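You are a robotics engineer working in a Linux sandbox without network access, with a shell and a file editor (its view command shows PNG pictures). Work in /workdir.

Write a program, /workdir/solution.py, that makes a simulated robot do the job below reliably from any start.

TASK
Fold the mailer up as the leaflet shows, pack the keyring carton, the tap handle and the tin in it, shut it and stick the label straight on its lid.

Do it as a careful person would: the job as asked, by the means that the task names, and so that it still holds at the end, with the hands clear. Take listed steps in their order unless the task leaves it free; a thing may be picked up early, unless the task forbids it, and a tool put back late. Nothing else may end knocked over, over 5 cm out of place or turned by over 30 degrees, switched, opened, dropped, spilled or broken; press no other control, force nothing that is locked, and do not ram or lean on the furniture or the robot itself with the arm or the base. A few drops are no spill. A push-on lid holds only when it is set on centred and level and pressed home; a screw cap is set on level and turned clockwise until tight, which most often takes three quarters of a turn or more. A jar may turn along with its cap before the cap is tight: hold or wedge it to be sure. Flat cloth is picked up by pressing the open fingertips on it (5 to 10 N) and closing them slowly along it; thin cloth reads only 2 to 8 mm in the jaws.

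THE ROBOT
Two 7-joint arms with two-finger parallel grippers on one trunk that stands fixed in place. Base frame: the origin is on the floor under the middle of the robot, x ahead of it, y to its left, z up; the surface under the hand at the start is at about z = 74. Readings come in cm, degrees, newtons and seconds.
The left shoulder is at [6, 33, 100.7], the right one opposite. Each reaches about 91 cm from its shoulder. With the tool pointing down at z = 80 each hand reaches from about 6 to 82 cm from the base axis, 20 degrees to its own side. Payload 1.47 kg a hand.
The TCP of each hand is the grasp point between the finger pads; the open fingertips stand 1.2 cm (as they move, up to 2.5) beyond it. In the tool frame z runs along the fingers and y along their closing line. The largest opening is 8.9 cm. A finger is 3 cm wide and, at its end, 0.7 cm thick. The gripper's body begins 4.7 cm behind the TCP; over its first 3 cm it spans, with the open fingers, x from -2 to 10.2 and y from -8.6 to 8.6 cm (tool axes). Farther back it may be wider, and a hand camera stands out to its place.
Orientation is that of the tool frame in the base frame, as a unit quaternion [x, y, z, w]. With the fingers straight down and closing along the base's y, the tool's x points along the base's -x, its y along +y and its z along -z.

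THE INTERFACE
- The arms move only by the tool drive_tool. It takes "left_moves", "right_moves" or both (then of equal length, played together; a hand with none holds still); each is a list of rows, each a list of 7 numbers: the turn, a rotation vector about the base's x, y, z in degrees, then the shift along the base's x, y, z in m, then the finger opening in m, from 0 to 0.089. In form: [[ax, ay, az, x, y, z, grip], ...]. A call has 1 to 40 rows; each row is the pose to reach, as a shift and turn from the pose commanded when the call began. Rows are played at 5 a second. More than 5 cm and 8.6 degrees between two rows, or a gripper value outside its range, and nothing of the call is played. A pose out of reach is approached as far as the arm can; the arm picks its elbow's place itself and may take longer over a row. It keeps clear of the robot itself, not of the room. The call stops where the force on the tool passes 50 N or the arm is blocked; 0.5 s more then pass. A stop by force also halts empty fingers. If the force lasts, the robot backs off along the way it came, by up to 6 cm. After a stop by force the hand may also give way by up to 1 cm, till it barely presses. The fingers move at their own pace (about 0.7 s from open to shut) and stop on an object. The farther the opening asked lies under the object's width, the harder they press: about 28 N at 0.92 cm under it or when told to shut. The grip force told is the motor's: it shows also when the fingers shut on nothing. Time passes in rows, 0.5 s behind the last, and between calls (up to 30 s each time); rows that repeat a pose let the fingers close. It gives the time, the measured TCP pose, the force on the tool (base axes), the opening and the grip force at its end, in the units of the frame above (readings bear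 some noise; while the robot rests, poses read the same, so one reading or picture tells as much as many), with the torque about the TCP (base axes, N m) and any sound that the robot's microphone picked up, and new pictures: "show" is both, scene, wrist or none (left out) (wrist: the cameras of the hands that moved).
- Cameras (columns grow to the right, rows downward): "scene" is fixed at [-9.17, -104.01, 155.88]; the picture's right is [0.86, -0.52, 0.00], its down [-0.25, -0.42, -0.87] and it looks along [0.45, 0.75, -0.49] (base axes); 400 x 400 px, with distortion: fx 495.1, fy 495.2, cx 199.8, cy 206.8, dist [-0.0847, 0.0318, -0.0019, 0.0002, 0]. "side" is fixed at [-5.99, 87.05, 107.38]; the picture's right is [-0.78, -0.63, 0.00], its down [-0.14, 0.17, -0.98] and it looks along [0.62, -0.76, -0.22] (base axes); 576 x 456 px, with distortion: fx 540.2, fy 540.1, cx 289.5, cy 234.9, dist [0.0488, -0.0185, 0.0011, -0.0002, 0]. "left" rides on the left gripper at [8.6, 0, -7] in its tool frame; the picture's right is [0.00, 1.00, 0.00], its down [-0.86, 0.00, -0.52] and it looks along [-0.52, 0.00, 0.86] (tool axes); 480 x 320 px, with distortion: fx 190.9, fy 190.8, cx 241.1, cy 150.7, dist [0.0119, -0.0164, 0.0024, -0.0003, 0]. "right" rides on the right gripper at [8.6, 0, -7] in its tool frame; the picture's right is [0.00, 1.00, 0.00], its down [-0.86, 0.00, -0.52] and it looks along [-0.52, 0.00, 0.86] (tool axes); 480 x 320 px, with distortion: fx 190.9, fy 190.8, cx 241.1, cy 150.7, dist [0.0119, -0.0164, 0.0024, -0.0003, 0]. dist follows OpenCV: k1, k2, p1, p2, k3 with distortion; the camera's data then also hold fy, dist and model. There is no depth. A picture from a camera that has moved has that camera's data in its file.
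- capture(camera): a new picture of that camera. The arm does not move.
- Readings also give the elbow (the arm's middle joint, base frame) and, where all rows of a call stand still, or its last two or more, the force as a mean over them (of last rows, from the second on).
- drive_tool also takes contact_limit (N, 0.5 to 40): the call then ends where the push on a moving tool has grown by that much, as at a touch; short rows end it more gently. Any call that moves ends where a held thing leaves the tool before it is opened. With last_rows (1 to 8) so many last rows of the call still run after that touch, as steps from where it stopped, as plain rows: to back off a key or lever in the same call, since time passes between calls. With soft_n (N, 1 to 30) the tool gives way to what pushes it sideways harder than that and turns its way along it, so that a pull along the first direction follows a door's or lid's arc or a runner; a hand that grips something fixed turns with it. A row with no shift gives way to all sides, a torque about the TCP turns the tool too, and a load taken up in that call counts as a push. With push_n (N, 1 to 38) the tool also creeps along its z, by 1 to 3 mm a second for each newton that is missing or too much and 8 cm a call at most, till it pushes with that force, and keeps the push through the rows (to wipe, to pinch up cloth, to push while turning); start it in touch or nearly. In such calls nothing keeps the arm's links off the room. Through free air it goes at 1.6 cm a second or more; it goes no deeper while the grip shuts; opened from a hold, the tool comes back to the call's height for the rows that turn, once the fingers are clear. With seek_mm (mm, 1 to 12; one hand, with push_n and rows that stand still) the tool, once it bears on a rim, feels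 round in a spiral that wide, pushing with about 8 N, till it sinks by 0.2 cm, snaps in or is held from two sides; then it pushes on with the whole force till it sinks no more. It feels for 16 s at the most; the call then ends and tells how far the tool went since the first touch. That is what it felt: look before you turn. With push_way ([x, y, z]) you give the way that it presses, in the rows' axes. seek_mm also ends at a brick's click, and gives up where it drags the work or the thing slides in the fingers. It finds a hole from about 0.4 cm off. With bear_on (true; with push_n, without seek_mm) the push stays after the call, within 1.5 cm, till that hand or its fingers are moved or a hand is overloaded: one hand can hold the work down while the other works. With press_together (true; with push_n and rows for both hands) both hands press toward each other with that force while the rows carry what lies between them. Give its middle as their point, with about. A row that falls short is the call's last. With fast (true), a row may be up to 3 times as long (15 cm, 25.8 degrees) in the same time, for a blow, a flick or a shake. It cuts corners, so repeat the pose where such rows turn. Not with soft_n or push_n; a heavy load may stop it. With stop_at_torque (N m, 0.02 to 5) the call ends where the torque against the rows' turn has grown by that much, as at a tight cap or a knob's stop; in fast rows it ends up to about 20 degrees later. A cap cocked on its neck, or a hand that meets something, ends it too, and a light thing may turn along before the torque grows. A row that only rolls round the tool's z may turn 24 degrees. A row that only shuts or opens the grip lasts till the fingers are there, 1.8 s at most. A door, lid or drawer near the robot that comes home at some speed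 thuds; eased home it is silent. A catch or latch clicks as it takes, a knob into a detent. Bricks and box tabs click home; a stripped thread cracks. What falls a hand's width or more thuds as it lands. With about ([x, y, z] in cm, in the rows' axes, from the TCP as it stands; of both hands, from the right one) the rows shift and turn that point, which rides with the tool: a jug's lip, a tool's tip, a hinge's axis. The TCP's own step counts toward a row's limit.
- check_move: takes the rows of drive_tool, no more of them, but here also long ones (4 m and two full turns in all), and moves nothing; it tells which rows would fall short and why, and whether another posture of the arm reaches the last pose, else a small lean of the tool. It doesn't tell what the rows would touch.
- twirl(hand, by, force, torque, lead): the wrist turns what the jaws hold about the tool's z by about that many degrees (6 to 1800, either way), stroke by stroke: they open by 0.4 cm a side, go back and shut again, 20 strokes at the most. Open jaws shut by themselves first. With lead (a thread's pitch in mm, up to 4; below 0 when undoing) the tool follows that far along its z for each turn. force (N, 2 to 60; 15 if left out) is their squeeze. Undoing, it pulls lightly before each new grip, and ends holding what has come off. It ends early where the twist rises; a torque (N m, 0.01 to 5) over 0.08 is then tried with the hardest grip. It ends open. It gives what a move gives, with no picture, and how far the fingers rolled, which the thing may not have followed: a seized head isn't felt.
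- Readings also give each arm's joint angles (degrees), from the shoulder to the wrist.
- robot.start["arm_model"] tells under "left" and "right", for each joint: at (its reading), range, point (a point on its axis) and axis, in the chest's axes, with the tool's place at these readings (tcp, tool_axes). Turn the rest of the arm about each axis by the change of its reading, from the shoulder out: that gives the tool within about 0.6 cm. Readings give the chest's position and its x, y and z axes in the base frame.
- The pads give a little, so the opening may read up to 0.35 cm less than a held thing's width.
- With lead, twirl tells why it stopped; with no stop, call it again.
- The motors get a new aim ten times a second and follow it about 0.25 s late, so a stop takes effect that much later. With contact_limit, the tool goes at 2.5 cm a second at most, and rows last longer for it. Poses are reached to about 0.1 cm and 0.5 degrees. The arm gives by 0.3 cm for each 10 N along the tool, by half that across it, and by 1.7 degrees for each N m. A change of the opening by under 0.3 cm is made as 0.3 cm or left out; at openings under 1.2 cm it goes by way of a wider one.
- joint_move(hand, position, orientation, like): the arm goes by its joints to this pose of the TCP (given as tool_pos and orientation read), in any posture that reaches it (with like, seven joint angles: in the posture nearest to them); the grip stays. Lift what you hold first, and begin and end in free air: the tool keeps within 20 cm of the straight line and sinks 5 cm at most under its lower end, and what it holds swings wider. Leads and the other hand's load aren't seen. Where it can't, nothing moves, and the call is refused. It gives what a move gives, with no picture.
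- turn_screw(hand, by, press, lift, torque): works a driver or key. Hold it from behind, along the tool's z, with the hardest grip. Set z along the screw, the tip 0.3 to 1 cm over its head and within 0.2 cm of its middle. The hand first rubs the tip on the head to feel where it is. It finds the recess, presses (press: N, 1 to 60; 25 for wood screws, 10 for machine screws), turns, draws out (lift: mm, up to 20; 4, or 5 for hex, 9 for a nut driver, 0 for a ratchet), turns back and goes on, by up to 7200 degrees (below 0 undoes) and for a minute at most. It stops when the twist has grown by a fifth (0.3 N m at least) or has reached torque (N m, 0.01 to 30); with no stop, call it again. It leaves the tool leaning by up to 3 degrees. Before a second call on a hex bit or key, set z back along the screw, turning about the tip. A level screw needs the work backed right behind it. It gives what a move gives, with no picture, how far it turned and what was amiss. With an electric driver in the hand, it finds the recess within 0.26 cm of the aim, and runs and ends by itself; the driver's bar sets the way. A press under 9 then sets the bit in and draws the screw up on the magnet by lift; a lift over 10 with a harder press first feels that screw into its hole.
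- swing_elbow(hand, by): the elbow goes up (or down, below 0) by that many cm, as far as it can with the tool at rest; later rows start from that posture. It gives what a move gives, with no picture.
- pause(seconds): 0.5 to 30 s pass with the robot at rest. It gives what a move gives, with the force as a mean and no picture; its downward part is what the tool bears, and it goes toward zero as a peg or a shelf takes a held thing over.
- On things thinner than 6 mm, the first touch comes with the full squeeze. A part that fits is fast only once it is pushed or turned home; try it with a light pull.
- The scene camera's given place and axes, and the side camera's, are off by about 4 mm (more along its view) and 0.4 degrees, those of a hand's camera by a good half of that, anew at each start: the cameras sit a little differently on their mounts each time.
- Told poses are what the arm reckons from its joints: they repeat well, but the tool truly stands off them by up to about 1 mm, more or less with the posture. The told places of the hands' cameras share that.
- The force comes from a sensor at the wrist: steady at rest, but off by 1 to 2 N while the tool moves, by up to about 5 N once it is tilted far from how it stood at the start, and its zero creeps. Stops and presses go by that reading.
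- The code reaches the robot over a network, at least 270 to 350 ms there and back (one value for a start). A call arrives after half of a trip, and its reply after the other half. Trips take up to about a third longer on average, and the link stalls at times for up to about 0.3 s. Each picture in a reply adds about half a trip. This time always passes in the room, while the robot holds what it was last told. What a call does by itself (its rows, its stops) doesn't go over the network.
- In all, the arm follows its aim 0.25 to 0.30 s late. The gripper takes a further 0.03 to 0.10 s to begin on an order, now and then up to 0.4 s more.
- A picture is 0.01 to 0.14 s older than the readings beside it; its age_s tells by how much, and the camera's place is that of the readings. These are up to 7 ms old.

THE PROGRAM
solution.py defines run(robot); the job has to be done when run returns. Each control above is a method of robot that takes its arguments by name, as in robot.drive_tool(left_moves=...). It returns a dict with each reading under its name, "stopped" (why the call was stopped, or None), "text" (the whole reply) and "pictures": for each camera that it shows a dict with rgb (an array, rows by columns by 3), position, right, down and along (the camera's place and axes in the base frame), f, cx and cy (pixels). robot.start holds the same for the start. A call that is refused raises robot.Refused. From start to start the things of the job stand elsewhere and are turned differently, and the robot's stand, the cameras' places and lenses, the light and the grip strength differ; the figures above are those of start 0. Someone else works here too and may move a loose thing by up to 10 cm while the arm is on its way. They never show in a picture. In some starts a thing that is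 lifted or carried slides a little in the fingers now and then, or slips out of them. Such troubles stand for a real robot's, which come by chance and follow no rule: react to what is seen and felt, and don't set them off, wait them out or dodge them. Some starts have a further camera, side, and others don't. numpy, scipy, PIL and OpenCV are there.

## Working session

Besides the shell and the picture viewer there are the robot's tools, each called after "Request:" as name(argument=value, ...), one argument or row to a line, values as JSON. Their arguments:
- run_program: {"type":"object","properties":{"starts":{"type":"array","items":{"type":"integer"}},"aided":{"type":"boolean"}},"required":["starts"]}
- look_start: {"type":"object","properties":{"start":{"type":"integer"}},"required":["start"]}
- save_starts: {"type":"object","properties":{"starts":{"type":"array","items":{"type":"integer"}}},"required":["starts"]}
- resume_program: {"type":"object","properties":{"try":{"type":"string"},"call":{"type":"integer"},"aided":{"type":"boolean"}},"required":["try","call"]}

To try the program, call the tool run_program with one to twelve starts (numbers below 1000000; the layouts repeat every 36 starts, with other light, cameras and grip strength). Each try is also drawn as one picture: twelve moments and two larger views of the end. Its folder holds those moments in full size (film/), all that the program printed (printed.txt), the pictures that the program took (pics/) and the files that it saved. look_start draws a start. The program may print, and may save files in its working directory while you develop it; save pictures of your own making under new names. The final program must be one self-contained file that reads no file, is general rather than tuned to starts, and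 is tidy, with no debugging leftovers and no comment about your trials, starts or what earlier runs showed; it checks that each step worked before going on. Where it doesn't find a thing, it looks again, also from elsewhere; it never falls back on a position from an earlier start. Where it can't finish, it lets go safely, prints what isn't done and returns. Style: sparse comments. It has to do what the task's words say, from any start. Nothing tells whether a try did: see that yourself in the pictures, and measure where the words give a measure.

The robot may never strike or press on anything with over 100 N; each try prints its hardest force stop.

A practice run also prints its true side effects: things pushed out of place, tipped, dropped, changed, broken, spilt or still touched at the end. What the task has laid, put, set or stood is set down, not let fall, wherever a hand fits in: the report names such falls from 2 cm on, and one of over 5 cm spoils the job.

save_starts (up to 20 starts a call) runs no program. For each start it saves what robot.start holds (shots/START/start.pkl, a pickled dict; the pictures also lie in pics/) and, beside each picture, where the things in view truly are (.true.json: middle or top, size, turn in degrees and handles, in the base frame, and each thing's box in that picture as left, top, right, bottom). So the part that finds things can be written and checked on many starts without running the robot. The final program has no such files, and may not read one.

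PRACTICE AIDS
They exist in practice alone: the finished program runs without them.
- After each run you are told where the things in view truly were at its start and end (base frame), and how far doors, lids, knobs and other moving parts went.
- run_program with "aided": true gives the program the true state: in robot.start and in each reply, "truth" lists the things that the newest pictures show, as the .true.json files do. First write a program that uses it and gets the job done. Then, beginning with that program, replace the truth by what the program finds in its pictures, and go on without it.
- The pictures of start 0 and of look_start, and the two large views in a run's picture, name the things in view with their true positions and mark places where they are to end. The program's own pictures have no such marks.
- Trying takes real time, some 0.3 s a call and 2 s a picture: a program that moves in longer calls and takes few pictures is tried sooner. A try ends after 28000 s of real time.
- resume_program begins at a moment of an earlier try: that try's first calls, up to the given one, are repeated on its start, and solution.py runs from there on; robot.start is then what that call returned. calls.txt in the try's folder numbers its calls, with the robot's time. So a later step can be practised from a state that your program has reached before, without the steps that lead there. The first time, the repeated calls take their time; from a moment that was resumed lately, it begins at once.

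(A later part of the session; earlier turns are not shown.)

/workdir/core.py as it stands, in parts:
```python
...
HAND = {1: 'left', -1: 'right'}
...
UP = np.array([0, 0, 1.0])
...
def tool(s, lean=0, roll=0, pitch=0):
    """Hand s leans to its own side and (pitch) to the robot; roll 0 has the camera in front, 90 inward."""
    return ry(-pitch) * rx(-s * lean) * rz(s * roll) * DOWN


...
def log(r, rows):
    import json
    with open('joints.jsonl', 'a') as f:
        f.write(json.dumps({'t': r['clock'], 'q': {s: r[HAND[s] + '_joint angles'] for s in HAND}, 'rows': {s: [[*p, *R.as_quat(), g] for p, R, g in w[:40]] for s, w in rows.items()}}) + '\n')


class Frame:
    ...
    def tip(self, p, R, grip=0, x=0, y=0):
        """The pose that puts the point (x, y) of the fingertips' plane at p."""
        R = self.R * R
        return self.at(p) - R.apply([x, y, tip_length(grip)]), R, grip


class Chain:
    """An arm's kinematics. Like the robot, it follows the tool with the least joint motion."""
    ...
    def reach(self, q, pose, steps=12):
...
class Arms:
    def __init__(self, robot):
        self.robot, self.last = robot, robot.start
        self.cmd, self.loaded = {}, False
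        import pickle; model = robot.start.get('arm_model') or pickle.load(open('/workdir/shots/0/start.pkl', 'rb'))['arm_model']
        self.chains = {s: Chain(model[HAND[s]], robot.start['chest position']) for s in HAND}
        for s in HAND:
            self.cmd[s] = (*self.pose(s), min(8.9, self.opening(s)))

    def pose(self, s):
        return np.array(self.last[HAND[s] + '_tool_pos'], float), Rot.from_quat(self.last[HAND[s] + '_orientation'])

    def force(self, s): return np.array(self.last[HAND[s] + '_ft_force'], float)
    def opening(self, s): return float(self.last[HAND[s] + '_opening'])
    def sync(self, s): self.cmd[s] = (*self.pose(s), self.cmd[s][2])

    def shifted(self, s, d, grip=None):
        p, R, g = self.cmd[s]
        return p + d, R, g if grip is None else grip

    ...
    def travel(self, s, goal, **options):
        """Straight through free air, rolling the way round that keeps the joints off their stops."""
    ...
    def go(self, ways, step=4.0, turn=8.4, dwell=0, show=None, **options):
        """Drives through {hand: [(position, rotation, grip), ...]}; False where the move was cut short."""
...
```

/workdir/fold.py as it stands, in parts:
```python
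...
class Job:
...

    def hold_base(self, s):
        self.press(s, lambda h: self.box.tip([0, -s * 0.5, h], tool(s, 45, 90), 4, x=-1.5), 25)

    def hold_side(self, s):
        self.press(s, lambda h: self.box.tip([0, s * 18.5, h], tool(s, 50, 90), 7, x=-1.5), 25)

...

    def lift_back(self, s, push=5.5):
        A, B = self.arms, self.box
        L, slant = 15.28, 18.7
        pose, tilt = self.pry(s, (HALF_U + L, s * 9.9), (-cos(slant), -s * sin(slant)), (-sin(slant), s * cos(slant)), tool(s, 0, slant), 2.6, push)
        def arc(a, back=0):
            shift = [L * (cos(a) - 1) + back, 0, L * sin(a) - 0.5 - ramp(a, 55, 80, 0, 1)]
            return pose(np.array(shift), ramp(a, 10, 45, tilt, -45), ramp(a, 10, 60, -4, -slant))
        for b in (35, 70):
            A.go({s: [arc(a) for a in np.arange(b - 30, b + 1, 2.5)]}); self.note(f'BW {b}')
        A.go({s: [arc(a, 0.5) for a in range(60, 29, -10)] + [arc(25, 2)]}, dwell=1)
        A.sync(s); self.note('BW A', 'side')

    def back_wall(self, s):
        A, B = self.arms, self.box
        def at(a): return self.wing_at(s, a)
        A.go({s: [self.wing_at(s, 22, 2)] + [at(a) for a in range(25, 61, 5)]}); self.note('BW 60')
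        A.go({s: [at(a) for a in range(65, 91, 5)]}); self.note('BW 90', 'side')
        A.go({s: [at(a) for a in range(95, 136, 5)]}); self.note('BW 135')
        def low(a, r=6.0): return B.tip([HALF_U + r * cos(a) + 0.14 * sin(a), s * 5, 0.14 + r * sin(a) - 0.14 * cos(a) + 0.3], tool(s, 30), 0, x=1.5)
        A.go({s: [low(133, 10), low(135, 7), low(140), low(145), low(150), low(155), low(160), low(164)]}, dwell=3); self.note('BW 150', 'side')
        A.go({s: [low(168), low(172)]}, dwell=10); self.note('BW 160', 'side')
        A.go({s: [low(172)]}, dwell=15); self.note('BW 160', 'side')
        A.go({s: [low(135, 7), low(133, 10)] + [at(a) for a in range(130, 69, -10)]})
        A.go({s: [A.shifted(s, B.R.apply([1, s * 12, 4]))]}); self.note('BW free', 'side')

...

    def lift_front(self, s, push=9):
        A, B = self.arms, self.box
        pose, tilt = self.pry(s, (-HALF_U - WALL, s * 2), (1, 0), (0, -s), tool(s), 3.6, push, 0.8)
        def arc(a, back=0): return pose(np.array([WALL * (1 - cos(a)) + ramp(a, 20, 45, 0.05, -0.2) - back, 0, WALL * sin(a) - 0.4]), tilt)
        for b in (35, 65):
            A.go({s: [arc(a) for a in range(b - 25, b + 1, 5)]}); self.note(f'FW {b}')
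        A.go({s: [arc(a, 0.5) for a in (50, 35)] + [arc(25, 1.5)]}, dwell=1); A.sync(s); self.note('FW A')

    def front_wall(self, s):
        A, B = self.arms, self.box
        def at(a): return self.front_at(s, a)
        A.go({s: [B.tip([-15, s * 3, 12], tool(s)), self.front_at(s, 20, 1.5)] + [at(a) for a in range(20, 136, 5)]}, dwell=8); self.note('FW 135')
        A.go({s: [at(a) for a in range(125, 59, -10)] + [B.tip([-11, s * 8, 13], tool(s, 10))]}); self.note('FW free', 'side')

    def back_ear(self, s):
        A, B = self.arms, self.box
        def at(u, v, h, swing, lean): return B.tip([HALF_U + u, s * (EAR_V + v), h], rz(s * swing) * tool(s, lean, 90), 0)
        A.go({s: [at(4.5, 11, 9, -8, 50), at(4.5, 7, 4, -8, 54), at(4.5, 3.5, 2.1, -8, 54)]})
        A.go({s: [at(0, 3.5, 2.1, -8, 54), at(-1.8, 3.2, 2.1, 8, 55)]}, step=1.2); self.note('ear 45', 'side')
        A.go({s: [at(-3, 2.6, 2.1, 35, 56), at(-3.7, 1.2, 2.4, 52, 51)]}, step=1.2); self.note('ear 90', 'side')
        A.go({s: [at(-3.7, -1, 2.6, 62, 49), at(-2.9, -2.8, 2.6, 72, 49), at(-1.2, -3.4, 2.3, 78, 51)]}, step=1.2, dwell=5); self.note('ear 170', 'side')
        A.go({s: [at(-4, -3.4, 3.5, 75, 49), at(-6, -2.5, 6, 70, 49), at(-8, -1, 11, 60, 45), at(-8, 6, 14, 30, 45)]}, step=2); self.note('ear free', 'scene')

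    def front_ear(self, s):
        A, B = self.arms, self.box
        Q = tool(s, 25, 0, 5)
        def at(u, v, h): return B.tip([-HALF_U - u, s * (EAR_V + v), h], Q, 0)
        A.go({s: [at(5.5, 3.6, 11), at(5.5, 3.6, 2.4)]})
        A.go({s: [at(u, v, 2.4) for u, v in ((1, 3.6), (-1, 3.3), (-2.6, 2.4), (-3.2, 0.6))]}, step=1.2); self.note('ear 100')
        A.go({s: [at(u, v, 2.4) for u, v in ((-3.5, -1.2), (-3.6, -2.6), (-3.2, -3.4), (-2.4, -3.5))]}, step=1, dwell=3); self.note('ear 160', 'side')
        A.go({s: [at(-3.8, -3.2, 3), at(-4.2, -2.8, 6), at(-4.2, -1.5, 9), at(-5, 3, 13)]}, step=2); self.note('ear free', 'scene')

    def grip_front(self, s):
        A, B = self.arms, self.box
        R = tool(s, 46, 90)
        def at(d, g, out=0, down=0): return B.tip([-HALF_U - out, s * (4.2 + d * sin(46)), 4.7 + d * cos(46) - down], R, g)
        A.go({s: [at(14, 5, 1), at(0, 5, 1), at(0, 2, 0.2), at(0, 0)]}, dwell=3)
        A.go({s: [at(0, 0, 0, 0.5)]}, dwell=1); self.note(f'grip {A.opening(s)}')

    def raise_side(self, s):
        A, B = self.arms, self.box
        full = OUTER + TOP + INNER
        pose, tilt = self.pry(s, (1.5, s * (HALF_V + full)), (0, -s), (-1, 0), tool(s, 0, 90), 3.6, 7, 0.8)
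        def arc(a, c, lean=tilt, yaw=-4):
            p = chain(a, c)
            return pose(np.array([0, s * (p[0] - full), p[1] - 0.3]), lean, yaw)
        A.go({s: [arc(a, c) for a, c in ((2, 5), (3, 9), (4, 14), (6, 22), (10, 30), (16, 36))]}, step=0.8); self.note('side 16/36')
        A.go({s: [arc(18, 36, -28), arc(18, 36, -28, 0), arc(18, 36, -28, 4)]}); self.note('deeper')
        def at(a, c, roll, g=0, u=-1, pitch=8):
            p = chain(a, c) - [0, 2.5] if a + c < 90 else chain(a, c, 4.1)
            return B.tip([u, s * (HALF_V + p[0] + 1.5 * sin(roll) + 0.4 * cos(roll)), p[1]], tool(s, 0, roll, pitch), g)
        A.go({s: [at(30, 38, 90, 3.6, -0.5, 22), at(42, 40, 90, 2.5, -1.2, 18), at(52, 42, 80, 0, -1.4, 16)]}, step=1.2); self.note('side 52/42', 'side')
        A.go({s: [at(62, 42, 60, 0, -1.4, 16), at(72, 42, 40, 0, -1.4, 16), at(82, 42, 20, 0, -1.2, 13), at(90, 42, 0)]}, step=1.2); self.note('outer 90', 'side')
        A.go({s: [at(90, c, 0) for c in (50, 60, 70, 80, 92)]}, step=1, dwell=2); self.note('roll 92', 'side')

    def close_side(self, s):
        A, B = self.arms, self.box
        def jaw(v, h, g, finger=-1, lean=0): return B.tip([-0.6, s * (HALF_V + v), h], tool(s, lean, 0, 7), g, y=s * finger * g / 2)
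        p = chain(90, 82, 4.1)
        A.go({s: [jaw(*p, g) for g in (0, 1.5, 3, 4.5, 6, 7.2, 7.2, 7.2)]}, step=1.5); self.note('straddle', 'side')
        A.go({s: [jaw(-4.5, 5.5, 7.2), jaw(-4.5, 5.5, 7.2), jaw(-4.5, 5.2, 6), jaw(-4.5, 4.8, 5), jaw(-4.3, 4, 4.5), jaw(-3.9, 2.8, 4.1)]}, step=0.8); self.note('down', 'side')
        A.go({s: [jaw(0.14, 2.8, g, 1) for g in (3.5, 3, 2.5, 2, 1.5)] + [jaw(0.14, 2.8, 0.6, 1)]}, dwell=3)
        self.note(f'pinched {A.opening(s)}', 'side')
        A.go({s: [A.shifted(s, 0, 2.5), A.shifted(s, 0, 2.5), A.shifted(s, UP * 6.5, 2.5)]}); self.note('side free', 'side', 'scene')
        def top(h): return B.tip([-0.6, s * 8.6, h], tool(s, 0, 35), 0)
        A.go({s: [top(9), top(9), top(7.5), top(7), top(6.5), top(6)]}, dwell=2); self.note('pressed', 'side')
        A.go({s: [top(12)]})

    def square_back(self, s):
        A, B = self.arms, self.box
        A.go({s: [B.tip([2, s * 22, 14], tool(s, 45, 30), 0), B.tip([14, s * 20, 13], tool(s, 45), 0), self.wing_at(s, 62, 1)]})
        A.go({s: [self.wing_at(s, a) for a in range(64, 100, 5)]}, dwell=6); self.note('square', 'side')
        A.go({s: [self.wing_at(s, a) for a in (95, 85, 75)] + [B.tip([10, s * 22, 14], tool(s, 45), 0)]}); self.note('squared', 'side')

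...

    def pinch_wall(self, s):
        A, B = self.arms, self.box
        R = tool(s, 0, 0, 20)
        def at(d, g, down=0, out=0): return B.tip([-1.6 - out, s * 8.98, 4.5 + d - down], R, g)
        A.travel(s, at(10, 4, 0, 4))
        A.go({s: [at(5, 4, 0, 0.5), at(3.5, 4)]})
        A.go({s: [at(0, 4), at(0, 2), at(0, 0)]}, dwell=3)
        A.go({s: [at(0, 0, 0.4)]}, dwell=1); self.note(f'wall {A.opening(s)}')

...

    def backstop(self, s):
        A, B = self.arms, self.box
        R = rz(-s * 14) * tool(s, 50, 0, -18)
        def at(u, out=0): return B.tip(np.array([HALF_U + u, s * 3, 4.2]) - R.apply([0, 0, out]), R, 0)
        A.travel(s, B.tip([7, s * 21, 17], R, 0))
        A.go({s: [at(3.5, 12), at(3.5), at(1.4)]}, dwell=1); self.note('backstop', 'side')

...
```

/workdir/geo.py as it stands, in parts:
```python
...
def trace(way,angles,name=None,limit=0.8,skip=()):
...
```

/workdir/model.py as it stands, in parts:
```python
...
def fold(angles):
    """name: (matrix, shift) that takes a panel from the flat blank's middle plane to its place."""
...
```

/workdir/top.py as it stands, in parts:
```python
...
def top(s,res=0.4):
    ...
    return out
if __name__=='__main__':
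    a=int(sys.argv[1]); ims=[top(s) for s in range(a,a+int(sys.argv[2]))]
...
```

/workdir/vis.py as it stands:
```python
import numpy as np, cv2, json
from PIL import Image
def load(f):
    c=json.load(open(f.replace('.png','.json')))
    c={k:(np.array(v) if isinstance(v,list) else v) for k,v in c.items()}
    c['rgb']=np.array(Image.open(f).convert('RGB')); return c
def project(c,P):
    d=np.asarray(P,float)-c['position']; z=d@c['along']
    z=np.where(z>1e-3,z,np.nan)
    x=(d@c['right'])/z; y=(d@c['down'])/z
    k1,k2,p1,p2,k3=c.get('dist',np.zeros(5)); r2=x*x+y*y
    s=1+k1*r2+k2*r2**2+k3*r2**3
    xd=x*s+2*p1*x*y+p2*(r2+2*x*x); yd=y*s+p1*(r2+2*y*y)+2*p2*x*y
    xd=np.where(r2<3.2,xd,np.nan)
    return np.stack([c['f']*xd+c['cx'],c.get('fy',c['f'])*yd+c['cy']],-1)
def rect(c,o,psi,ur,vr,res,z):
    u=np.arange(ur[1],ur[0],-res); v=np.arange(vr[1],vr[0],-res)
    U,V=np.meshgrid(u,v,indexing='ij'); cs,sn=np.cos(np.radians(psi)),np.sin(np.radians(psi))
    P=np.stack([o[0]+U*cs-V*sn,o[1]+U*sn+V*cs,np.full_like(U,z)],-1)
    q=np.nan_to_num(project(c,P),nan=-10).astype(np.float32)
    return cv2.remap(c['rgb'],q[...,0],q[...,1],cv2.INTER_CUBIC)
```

View /tmp/m.png

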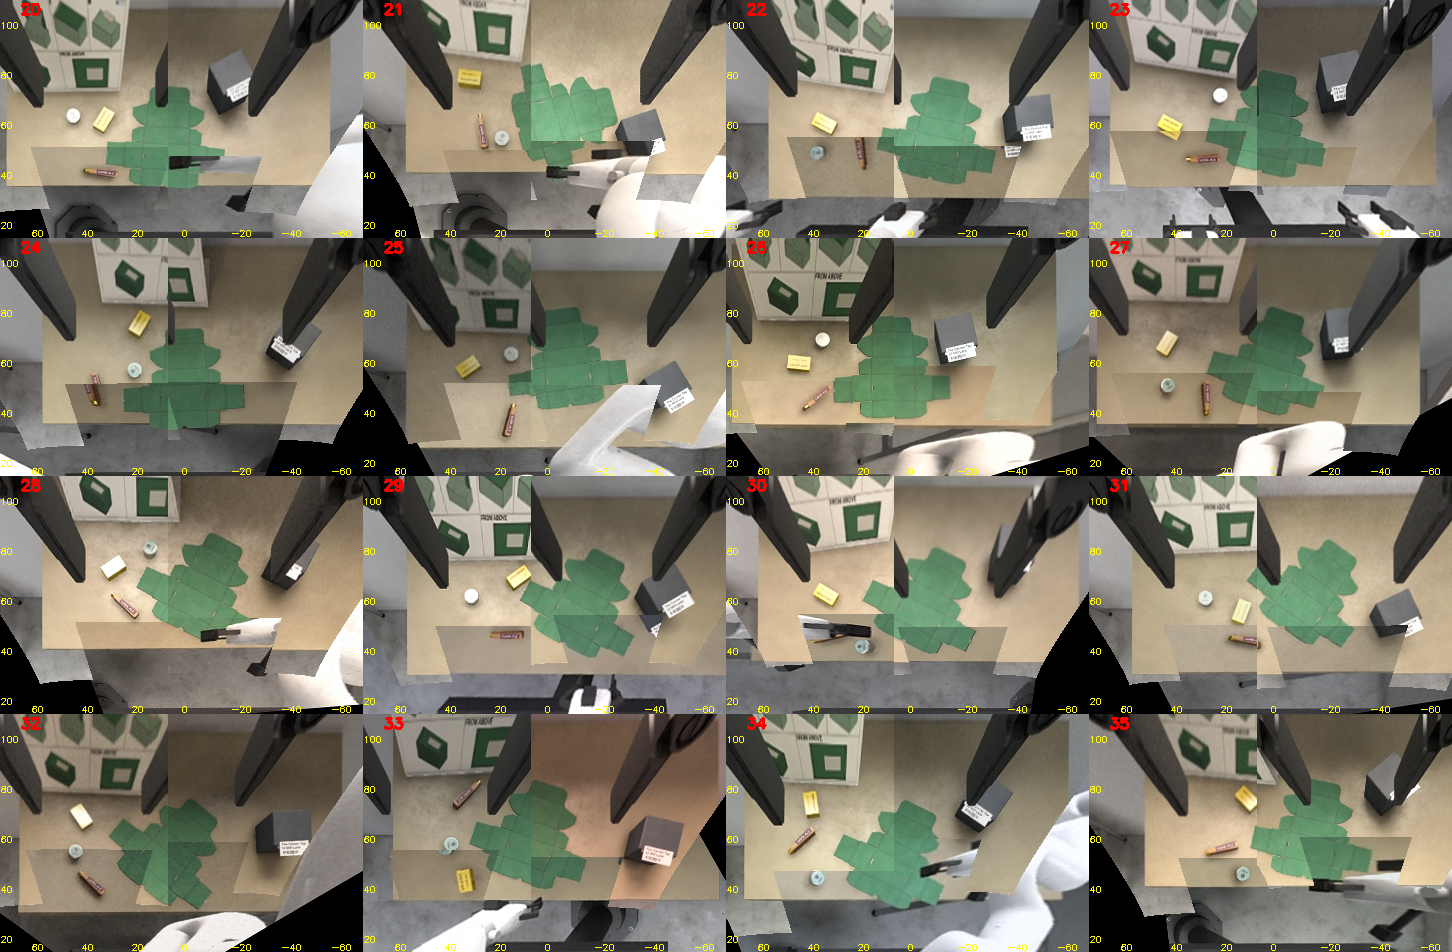

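```bash
cd /workdir
cat > fake.py <<'E'
import pickle, core
from core import *
core.log=lambda *a: None
class Fake:
    class Refused(Exception): pass
    def __init__(f,start=0):
        f.start=pickle.load(open(f'/workdir/shots/{start}/start.pkl','rb')); r=f.start
        f.ch={s:Chain(r['arm_model'][HAND[s]],r['chest position']) for s in HAND}
        f.q={s:np.array(r[HAND[s]+'_joint angles'],float) for s in HAND}
        f.p={s:(np.array(r[HAND[s]+'_tool_pos'],float),Rot.from_quat(r[HAND[s]+'_orientation']),8.9) for s in HAND}
        f.t=0; f.trace=[]; f.tag=''; f.forces={s:np.zeros(3) for s in HAND}
    def reply(f):
        r={'stopped':None,'text':'','clock':f.t,'pictures':{}}
        for s,h in HAND.items():
            r.update({h+'_tool_pos':f.p[s][0],h+'_orientation':f.p[s][1].as_quat(),h+'_opening':f.p[s][2],h+'_ft_force':f.forces[s],h+'_joint angles':f.q[s]})
        return r
    def put(f,s,pose):
        c=f.ch[s]; q0=f.q[s]; q,ok=c.reach(q0,pose); f.q[s]=q; f.p[s]=pose
        room=np.minimum(q-c.limits[:,0],c.limits[:,1]-q)
        f.trace.append(dict(tag=f.tag,s=s,pose=pose,q=q,ok=ok,room=room.min(),j=int(room.argmin())+1,dq=np.abs(q-q0).max(),other=f.q[-s],otherpose=f.p[-s]))
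    def drive_tool(f,left_moves=None,right_moves=None,push_n=None,push_way=None,**kw):
        ways={s:w for s,w in ((1,left_moves),(-1,right_moves)) if w}; P=dict(f.p)
        for k in range(len(next(iter(ways.values())))):
            for s,w in ways.items():
                r=w[k]; extra=np.array(push_way)*0.8 if push_n else 0
                f.put(s,(P[s][0]+np.array(r[3:6])*100+extra,Rot.from_rotvec(np.radians(r[:3]))*P[s][1],r[6]*100))
            f.t+=0.2
        f.t+=0.9
        return f.reply()
    def joint_move(f,hand,position,orientation,like):
        s=1 if hand=='left' else -1; pose=(np.array(position),Rot.from_quat(orientation),f.p[s][2])
        f.q[s]=f.ch[s].reach(np.array(like,float),pose,60)[0]; f.put(s,pose); f.t+=3
        return f.reply()
    def capture(f,camera): return {'pictures':{}}
    def pause(f,seconds): f.t+=seconds; return f.reply()
E
cat > kin0.py <<'E'
import sys
from fake import *
import fold
class J0(fold.Job):
    def __init__(J,robot,box): J.arms=Arms(robot); J.box=box
    def locate(J): return J.box
    def note(J,*a): pass
    def lab(J,*a): pass
def play(x,y,psi):
    f=Fake(); B=Frame((x,y),psi); J=J0(f,B); A=J.arms
    def do(n,*a):
        f.tag=f'{n}{a[0]:+d}'; f.forces={s:np.array([0,0,25.]) if n.startswith('hold') else np.array([0,0,4.]) for s in HAND}
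        if n in('lift_front','lift_back','raise_side'):
            w={'lift_front':[1,0,0],'lift_back':[-1,0,0],'raise_side':[0,-a[0],0]}[n]; f.forces[a[0]]=f.forces[a[0]]-7*B.R.apply(w)
        getattr(J,n)(*a)
    f.tag='start'
    A.travel(1,B.tip([0,8,16],tool(1,45,90),4)); A.travel(-1,B.tip([-15,-5,12],tool(-1),0))
    do('hold_base',1); do('lift_front',-1)
    A.go({-1:[A.shifted(-1,UP*8),B.tip([0,-22,12],tool(-1),0),B.tip([21,-12,10],tool(-1),0)]})
    do('lift_back',-1); do('unpress',1); do('hold_side',1); do('back_wall',-1); do('back_ear',-1); do('unpress',1)
    A.go({-1:[B.tip([0,-22,12],tool(-1,40,50),7)],1:[B.tip([0,24,13],tool(1,50,90),0)]})
    do('hold_side',-1); do('back_ear',1); do('square_back',1); A.go({1:[B.tip([-8,18,14],tool(1,20),0)]}); do('front_wall',1); do('unpress',-1)
    for s in (1,-1):
        do('grip_front',-s); do('front_ear',s); A.go({s:[B.tip([-3,s*23,12],tool(s,0,45),3.6)]}); do('raise_side',s); do('close_side',s)
        A.go({s:[B.tip([-6,s*17,16],tool(s,25,60),0)]}); do('clear',-s,4); A.go({-s:[B.tip([-10,-s*17,15],tool(-s,25,30),0)]})
    A.go({1:[B.tip([-8,14,24],tool(1,20,60),0)]})
    do('pinch_wall',-1); do('wing',1); do('clear',-1,4); A.go({-1:[B.tip([-7,-20,18],tool(-1,25,30),0)]}); do('pinch_wall',1); do('wing',-1)
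    p,R,g=B.tip([0,-20,27],tool(-1,10,90),0)
    A.last=f.joint_move(hand='right',position=p.tolist(),orientation=R.as_quat().tolist(),like=[20,-10,0,120,0,60,-70]); A.sync(-1)
    do('flap',-1); do('clear',1,4); do('backstop',1); do('shut',-1)
    return f
def report(f,lim=8):
    out={}
    for t in f.trace:
        k=t['tag']; o=out.setdefault(k,dict(room=99,j=0,dq=0,ok=True,j4=999))
        if t['room']<o['room']: o['room']=t['room']; o['j']=t['j']
        o['dq']=max(o['dq'],t['dq']); o['ok']&=t['ok']; o['j4']=min(o['j4'],t['q'][3])
    return ' '.join(f"{k}:"+('FAR' if not o['ok'] else (f"J{o['j']}={o['room']:.0f}" if o['room']<lim else '')+(f"dq{o['dq']:.0f}" if o['dq']>25 else '')+(f"e{o['j4']:.0f}" if o['j4']<45 else '')) for k,o in out.items() if not o['ok'] or o['room']<lim or o['dq']>25 or o['j4']<45)
if __name__=='__main__':
    for x in (36,42,48,54,60):
        for y,psi in ((0,-10),(0,10),(10,0),(-10,0),(10,-25),(10,20)):
            f=play(x,y,psi); print(x,y,psi,report(f))
    print(f.t,len(f.trace))
E
time python3 kin0.py
```

```text
36 0 -10 lift_back-1:J7=-42 unpress+1:J7=-80 back_wall-1:J7=-46 back_ear-1:J5=-79 hold_side-1:J7=-76 back_ear+1:J5=-38 square_back+1:J7=-149 front_wall+1:J7=-97 unpress-1:J7=-68 grip_front-1:J7=-64 front_ear+1:J7=-112 raise_side+1:J7=-96dq30 close_side+1:J7=-99 clear-1:J7=-68 grip_front+1:J7=-76 front_ear-1:J7=-83 raise_side-1:J7=-131dq30 close_side-1:J7=-137 clear+1:J7=-95 pinch_wall-1:J7=-88 wing+1:J7=-83 pinch_wall+1:J7=-69 wing-1:J5=-149dq31 flap-1:J4=2 backstop+1:FAR shut-1:J4=3
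36 0 10 lift_front-1:J7=6 lift_back-1:J7=-41 unpress+1:J7=-83 back_wall-1:J7=-50 back_ear-1:J5=-40 hold_side-1:J7=-77 back_ear+1:J7=-112 square_back+1:J7=-178 front_wall+1:J7=-141 unpress-1:J7=-60 grip_front-1:J7=-54 front_ear+1:J7=-205dq28 raise_side+1:J7=-167 close_side+1:J7=-176 clear-1:J7=-73 grip_front+1:J7=-211 front_ear-1:J7=-105 raise_side-1:J7=-88 close_side-1:J7=-90 clear+1:J5=-337 pinch_wall-1:J7=-48 wing+1:J7=-322dq32 pinch_wall+1:J5=-353 wing-1:J5=-208 backstop+1:J5=-416
36 10 0 lift_back-1:J7=-33 unpress+1:J7=-56 back_wall-1:J7=-43dq28 back_ear-1:J5=-72dq27 hold_side-1:J7=-50 back_ear+1:J7=-60 square_back+1:J7=-152 front_wall+1:J7=-110 unpress-1:J7=-35 grip_front-1:J7=-28 front_ear+1:J7=-125 raise_side+1:J7=-156dq37 close_side+1:J7=-172 clear-1:dq25 grip_front+1:J7=-138 front_ear-1:J1=-3dq33 raise_side-1:dq25 clear+1:J5=-247 wing+1:J7=-247 pinch_wall+1:J5=-247 wing-1:J5=-78 backstop+1:J5=-227
36 -10 0 lift_front-1:J7=-1 lift_back-1:J7=-48 unpress+1:J7=-92 back_wall-1:J7=-49 back_ear-1:J7=-40 hold_side-1:J7=-86 back_ear+1:J5=-75 square_back+1:J7=-129 front_wall+1:J7=-82 unpress-1:J7=-72 grip_front-1:J7=-67 front_ear+1:J7=-93 raise_side+1:J7=-84dq28 close_side+1:J7=-84 clear-1:J7=-84 grip_front+1:J7=-50 front_ear-1:J7=-108 raise_side-1:J7=-87 close_side-1:J7=-90 clear+1:J5=-79 pinch_wall-1:J7=-62 wing+1:J7=-90 pinch_wall+1:J7=-86 wing-1:J5=-188dq34 backstop+1:J5=-98 shut-1:J7=-7
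36 10 -25 lift_back-1:J7=-45 unpress+1:J7=-80 back_wall-1:J7=-62dq58 back_ear-1:J5=-115 hold_side-1:J7=-78 back_ear+1:J7=3dq32 square_back+1:J7=-63 front_wall+1:J7=-20 unpress-1:J7=-64 grip_front-1:J7=-63dq30 front_ear+1:J7=-61 raise_side+1:J7=-39 close_side+1:J7=-45 clear-1:J7=-60dq30 grip_front+1:J7=3 front_ear-1:J7=-64dq63 clear+1:J7=-39 wing+1:J7=-0 wing-1:J1=-29 flap-1:J5=-17 shut-1:J7=-105
36 10 20 start:J4=6 hold_base+1:J4=8 lift_front-1:J7=6 lift_back-1:J7=-30e25 unpress+1:J7=5 hold_side+1:J4=1 back_wall-1:J7=-43 back_ear-1:J5=-41dq31 back_ear+1:FAR square_back+1:J7=-193 front_wall+1:J7=-153 front_ear+1:J7=-216dq28 raise_side+1:J7=-115 close_side+1:J7=-135 grip_front+1:J7=-200 front_ear-1:J7=-43 raise_side-1:dq56 clear+1:J7=-200 wing+1:FAR pinch_wall+1:J7=-184 wing-1:J5=-28 backstop+1:J5=-121
42 0 -10 lift_back-1:J7=-37 unpress+1:J7=-66 back_wall-1:J7=-45 back_ear-1:J5=-68 hold_side-1:J7=-60 back_ear+1:J5=-29dq33 square_back+1:J7=-166e44 front_wall+1:J7=-102 unpress-1:J7=-48 grip_front-1:J7=-41 front_ear+1:J7=-116 raise_side+1:J7=-99 close_side+1:J7=-102 clear-1:J7=-51 grip_front+1:J7=-61 front_ear-1:J7=-89 raise_side-1:J7=-137 close_side-1:J7=-142 clear+1:J7=-85 pinch_wall-1:J7=-113 wing+1:J7=-77 pinch_wall+1:J7=-38 wing-1:J5=-252 backstop+1:FAR
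42 0 10 lift_front-1:J7=2 lift_back-1:J7=-37 unpress+1:J7=1 back_wall-1:J7=-48 back_ear-1:J5=-33 hold_side-1:J7=7 back_ear+1:J5=-70 square_back+1:J7=-140 front_wall+1:J7=-100 front_ear+1:J7=-113dq27 raise_side+1:J7=-80dq34 close_side+1:J7=-81 grip_front+1:J7=-43 front_ear-1:J7=-50 raise_side-1:dq46 clear+1:J5=-77 wing+1:J5=-72 pinch_wall+1:J5=-77 wing-1:J5=-15dq33 backstop+1:J5=-93 shut-1:J7=8
42 10 0 lift_back-1:J7=-28e35 back_wall-1:J7=-41 back_ear-1:J5=-67dq37 back_ear+1:J7=-29 square_back+1:J7=-156 front_wall+1:J7=-104 front_ear+1:J7=-117 raise_side+1:J7=-97 close_side+1:J7=-100 grip_front+1:J7=-74 front_ear-1:J7=-34 raise_side-1:dq32 clear+1:J7=-95dq31 wing+1:J7=-81 pinch_wall+1:J7=-54dq29 wing-1:J5=-73 backstop+1:FAR
42 -10 0 lift_front-1:J7=-3 lift_back-1:J7=-44 unpress+1:J7=-90 back_wall-1:J7=-51 back_ear-1:J7=-37 hold_side-1:J7=-83 back_ear+1:J5=-68dq30 square_back+1:J7=-135 front_wall+1:J7=-87 unpress-1:J7=-66 grip_front-1:J7=-61 front_ear+1:J7=-96 raise_side+1:J7=-91 close_side+1:J7=-93 clear-1:J7=-81 grip_front+1:J7=-45 front_ear-1:J7=-112 raise_side-1:J7=-91 close_side-1:J7=-94 clear+1:J7=-64 pinch_wall-1:J7=-52 wing+1:J1=-78dq27 pinch_wall+1:J1=-70 wing-1:J5=-192 backstop+1:J7=-19 shut-1:J7=6
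42 10 -25 lift_back-1:J7=-40 unpress+1:J7=-170 back_wall-1:J7=-66dq44 back_ear-1:J5=-131 hold_side-1:J7=-180 square_back+1:J7=-57 front_wall+1:J7=-33 unpress-1:J7=-152 grip_front-1:J7=-147 front_ear+1:J7=-66 raise_side+1:J7=-3dq32 close_side+1:J7=-17 clear-1:J7=-207 front_ear-1:J7=-248 raise_side-1:J7=-294 close_side-1:J7=-297 clear+1:J7=-11 pinch_wall-1:J7=-203 wing-1:J5=-203 flap-1:J5=1 backstop+1:dq31e36
42 10 20 lift_front-1:J7=1dq30e33 lift_back-1:FAR unpress+1:J4=-98e-101 back_wall-1:J4=-82e-85 back_ear-1:J4=-109e-112 hold_side-1:J4=-74e-77 back_ear+1:J7=-129dq26 square_back+1:J7=-250dq33 front_wall+1:J7=-157 unpress-1:J4=-73e-76 grip_front-1:J4=-89e-92 front_ear+1:J7=-232dq34 raise_side+1:J7=-149 close_side+1:J7=-158 clear-1:J4=-92e-95 grip_front+1:J7=-87 front_ear-1:J4=-102e-105 raise_side-1:J4=-101e-104 close_side-1:J4=-84e-87 clear+1:J5=-188 pinch_wall-1:J4=-93e-96 wing+1:J7=-207dq35 pinch_wall+1:J7=-199 wing-1:J7=-147e-110 backstop+1:J5=-257
48 0 -10 lift_back-1:J7=-32 back_wall-1:J7=-43 back_ear-1:J5=-63dq31 back_ear+1:J5=-20 square_back+1:J7=-45 front_wall+1:J7=-6 front_ear+1:J7=-48 raise_side+1:J7=5dq30 close_side+1:J7=-6 front_ear-1:J7=1dq25 raise_side-1:dq33 clear+1:J1=-22 wing+1:J7=-26 pinch_wall+1:J1=-22 wing-1:J5=-66 backstop+1:FAR
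48 0 10 lift_front-1:J7=-3 lift_back-1:FAR unpress+1:J4=-100e-103 back_wall-1:J4=-84e-87 back_ear-1:J4=-113e-116 hold_side-1:J4=-75e-78 back_ear+1:J5=-62 square_back+1:J7=-139 front_wall+1:J7=-86 unpress-1:J4=-74e-77 grip_front-1:J4=-92e-95 front_ear+1:J7=-101 raise_side+1:J7=-92dq26 close_side+1:J7=-92 clear-1:J4=-95e-98 grip_front+1:J7=-56 front_ear-1:J4=-106e-109 raise_side-1:J4=-105e-108 close_side-1:J4=-86e-89 clear+1:J7=-74 pinch_wall-1:J4=-97e-100 wing+1:J7=-96 pinch_wall+1:J7=-91 wing-1:J7=-143e-114 backstop+1:FAR shut-1:J7=6
48 10 0 lift_back-1:FAR unpress+1:J4=-107e-110 back_wall-1:J4=-89e-92 back_ear-1:J4=-109e-112 hold_side-1:J4=-90e-93 back_ear+1:J5=-20dq41 square_back+1:J7=-17 front_wall+1:J7=6 unpress-1:J4=-90e-93 grip_front-1:J4=-100e-103 front_ear+1:J7=-27 raise_side+1:dq47 clear-1:J4=-100e-103 front_ear-1:J4=-104e-107 raise_side-1:J4=-102e-105 close_side-1:J4=-92e-95 clear+1:J7=7 pinch_wall-1:J4=-92e-95 wing+1:J7=-1 wing-1:J4=-110e-113
48 -10 0 lift_front-1:J7=-4 lift_back-1:J7=-40 unpress+1:J7=-3 back_wall-1:J7=-49 back_ear-1:J7=-32 hold_side-1:J7=4 back_ear+1:J5=-63dq36 square_back+1:J7=-36 front_ear+1:J7=-29 raise_side+1:dq35 front_ear-1:J7=-43 raise_side-1:J7=-1 close_side-1:J7=-11 wing+1:J5=-49dq29 wing-1:J7=-21dq28 shut-1:J7=5
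48 10 -25 lift_back-1:J7=-32 unpress+1:J7=-14 back_wall-1:J7=-67dq27 back_ear-1:J5=-98dq26 back_ear+1:e31 square_back+1:FAR front_wall+1:J4=-108e-111 front_ear+1:J4=-92e-95 raise_side+1:J4=-95e-98 close_side+1:J4=-86e-89 grip_front+1:J4=-79e-82 clear+1:J4=-100e-103 wing+1:J4=-108e-111 pinch_wall+1:J4=-102e-105 backstop+1:FAR
48 10 20 lift_front-1:FAR lift_back-1:FAR unpress+1:J4=-86e-89 back_wall-1:FAR back_ear-1:J4=-99e-102 hold_side-1:J4=-59e-62 back_ear+1:J7=-73 square_back+1:J7=-149 front_wall+1:J7=-113 unpress-1:J4=-58e-61 grip_front-1:J4=-77e-80 front_ear+1:J7=-127dq29 raise_side+1:J7=-86dq26 close_side+1:J7=-86 clear-1:J4=-81e-84 grip_front+1:J7=-55 front_ear-1:J4=-92e-95 raise_side-1:J4=-90e-93 close_side-1:J4=-72e-75 clear+1:J5=-72 pinch_wall-1:J4=-83e-86 wing+1:J7=-73 pinch_wall+1:J5=-72 wing-1:J4=-99e-102 backstop+1:J5=-90 shut-1:J7=6
54 0 -10 lift_back-1:FAR unpress+1:J4=-109e-112 back_wall-1:J4=-91e-94 back_ear-1:J4=-112e-115 hold_side-1:J4=-91e-94 back_ear+1:J5=-9 square_back+1:J7=-37 front_wall+1:J7=-14 unpress-1:J4=-91e-94 grip_front-1:J4=-101e-104 front_ear+1:J7=-44 close_side+1:J7=4 clear-1:J4=-102e-105 front_ear-1:J4=-107e-110 raise_side-1:J4=-105e-108 close_side-1:J4=-94e-97 clear+1:J7=5 pinch_wall-1:J4=-94e-97 wing-1:J4=-113e-116 backstop+1:FAR
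54 0 10 lift_front-1:FAR lift_back-1:FAR unpress+1:J7=-114 back_wall-1:FAR back_ear-1:J7=-29 hold_side-1:J7=-107 back_ear+1:J5=-58dq36 square_back+1:J7=-41 unpress-1:J7=-88 grip_front-1:J7=-78 front_ear+1:J7=-35 raise_side+1:dq39 clear-1:J7=-101e-54 front_ear-1:J7=-140 raise_side-1:FAR close_side-1:J7=-179e-37 clear+1:J1=-35 pinch_wall-1:J7=-132e-57 wing+1:J7=-41dq25 pinch_wall+1:J5=-41 wing-1:FAR backstop+1:FAR shut-1:J7=4
54 10 0 lift_front-1:FAR lift_back-1:FAR unpress+1:J7=-96 back_wall-1:FAR back_ear-1:J5=-63dq25 hold_side-1:J7=-90 back_ear+1:J5=-12 square_back+1:J7=-46 front_wall+1:J7=-9 unpress-1:J7=-73 grip_front-1:J7=-69 front_ear+1:J7=-50 raise_side+1:J7=2dq31 close_side+1:J7=-9 clear-1:J7=-89e-50 front_ear-1:J7=-124 raise_side-1:FAR close_side-1:FAR clear+1:J1=-7 pinch_wall-1:J7=-114e-48 wing+1:J7=-26 pinch_wall+1:J7=-18 wing-1:FAR backstop+1:FAR
54 -10 0 lift_front-1:J7=-7 lift_back-1:FAR unpress+1:J4=-97e-100 back_wall-1:J4=-82e-85 back_ear-1:J4=-113e-116 hold_side-1:J4=-71e-74 back_ear+1:J5=-54dq31 square_back+1:FAR front_wall+1:FAR unpress-1:J4=-71e-74 grip_front-1:J4=-90e-93 front_ear+1:J7=-116 raise_side+1:FAR close_side+1:FAR clear-1:J4=-95e-98 grip_front+1:J7=-43 front_ear-1:J4=-104e-107 raise_side-1:J4=-103e-106 close_side-1:J4=-84e-87 clear+1:J7=-70e-33 pinch_wall-1:J4=-97e-100 wing+1:FAR pinch_wall+1:J7=-85e-73 wing-1:J7=-139e-113 backstop+1:FAR shut-1:J7=4
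54 10 -25 lift_back-1:FAR unpress+1:J4=-112e-115 back_wall-1:J4=-93e-96 back_ear-1:J4=-109e-112 hold_side-1:J4=-108e-111 back_ear+1:FAR square_back+1:FAR front_wall+1:J7=-31 unpress-1:J4=-112e-115 grip_front-1:J4=-112e-115 front_ear+1:J7=-34 raise_side+1:J7=1 close_side+1:J7=-0 clear-1:J4=-102e-105 front_ear-1:J4=-101e-104 raise_side-1:J4=-97e-100 close_side-1:J4=-97e-100 clear+1:J7=-8dq28 pinch_wall-1:J4=-97e-100 wing+1:FAR pinch_wall+1:dq28 wing-1:J7=-216e-113 backstop+1:FAR
54 10 20 lift_front-1:FAR lift_back-1:FAR back_wall-1:FAR back_ear-1:FAR back_ear+1:J5=-56 square_back+1:J7=-144 front_wall+1:J7=-92 front_ear+1:J7=-107 raise_side+1:J7=-95dq27 close_side+1:J7=-96 grip_front+1:J7=-62 front_ear-1:J7=-6 clear+1:J7=-81 wing+1:J7=-73 pinch_wall+1:J1=-26 wing-1:FAR backstop+1:J7=-10 shut-1:J7=4
60 0 -10 lift_front-1:FAR lift_back-1:FAR unpress+1:J4=-98e-101 back_wall-1:J4=-79e-82 back_ear-1:J4=-100e-103 hold_side-1:J4=-78e-81 back_ear+1:FAR square_back+1:FAR front_wall+1:J4=-76e-79 unpress-1:J4=-79e-82 grip_front-1:J4=-89e-92 front_ear+1:J4=-82e-85 raise_side+1:J4=-80e-83 close_side+1:J4=-60e-63 clear-1:J4=-91e-94 grip_front+1:J4=-66e-69 front_ear-1:J4=-96e-99 raise_side-1:J4=-94e-97 close_side-1:J4=-82e-85 clear+1:J4=-70e-73 pinch_wall-1:J4=-84e-87 wing+1:FAR wing-1:J4=-102e-105 backstop+1:FAR
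60 0 10 lift_front-1:FAR lift_back-1:FAR unpress+1:J4=-74e-77 back_wall-1:FAR back_ear-1:FAR hold_side-1:J4=-44e-47 back_ear+1:J5=-48dq30 square_back+1:J7=-20 unpress-1:J4=-43e-46 grip_front-1:J4=-66e-69 front_ear+1:J7=-11dq30 raise_side+1:dq28 clear-1:J4=-74e-77 front_ear-1:J4=-82e-85 raise_side-1:J4=-80e-83 close_side-1:J4=-60e-63 pinch_wall-1:J4=-76e-79 wing+1:J5=-35dq26 wing-1:FAR backstop+1:e34 shut-1:J7=2
60 10 0 lift_front-1:FAR lift_back-1:FAR unpress+1:J4=-83e-86 back_wall-1:FAR back_ear-1:J4=-87e-90 hold_side-1:J4=-62e-65 back_ear+1:J5=-3 square_back+1:J7=-37 front_wall+1:J7=-16 unpress-1:J4=-63e-66 grip_front-1:J4=-75e-78 front_ear+1:J7=-46 raise_side+1:J7=7 close_side+1:J7=-0 clear-1:J4=-77e-80 front_ear-1:J4=-83e-86 raise_side-1:J4=-80e-83 close_side-1:J4=-68e-71 clear+1:J7=3 pinch_wall-1:J4=-69e-72 wing-1:J4=-88e-91 backstop+1:FAR
60 -10 0 lift_front-1:FAR lift_back-1:FAR unpress+1:J4=-85e-88 back_wall-1:FAR back_ear-1:J4=-101e-104 hold_side-1:J4=-57e-60 back_ear+1:J5=-31 square_back+1:FAR front_wall+1:FAR unpress-1:J4=-57e-60 grip_front-1:J4=-78e-81 front_ear+1:J7=-136e44 raise_side+1:FAR close_side+1:FAR clear-1:J4=-83e-86 grip_front+1:J7=-110e-36 front_ear-1:J4=-92e-95 raise_side-1:J4=-91e-94 close_side-1:J4=-71e-74 clear+1:J7=-151e-40 pinch_wall-1:J4=-86e-89 wing+1:FAR pinch_wall+1:J7=-79e-57 wing-1:J4=-100e-103 backstop+1:FAR shut-1:J7=2
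60 10 -25 lift_front-1:FAR lift_back-1:FAR unpress+1:FAR hold_side+1:e33 back_wall-1:J7=-13dq27 back_ear-1:J5=-96dq29 hold_side-1:J7=-63 back_ear+1:FAR square_back+1:FAR front_wall+1:J4=-85e-88 unpress-1:J7=-53 grip_front-1:J7=-49 front_ear+1:J4=-67e-70 raise_side+1:J4=-69e-72 close_side+1:J4=-59e-62 clear-1:J7=-65e40 grip_front+1:J4=-50e-53 front_ear-1:J7=-95 raise_side-1:FAR close_side-1:FAR clear+1:J4=-76e-79 pinch_wall-1:J6=-6e43 wing+1:FAR pinch_wall+1:J4=-78e-81 wing-1:J7=-84 backstop+1:FAR
60 10 20 lift_front-1:FAR lift_back-1:FAR unpress+1:J4=-58e-61 back_wall-1:FAR back_ear-1:FAR hold_side-1:J4=-19e-22 back_ear+1:J5=-52dq33 square_back+1:J7=-40 unpress-1:J4=-18e-21 grip_front-1:J4=-48e-51 front_ear+1:J7=-35 raise_side+1:dq37 clear-1:J4=-60e-63 front_ear-1:J4=-66e-69 raise_side-1:J4=-65e-68 close_side-1:J4=-41e-44 clear+1:J1=-21 pinch_wall-1:J4=-63e-66 wing+1:J5=-5 pinch_wall+1:J1=-21 wing-1:FAR flap-1:FAR backstop+1:FAR
385.5999999999906 1274
real	0m35.018s
user	0m34.904s
sys	0m0.105s
```

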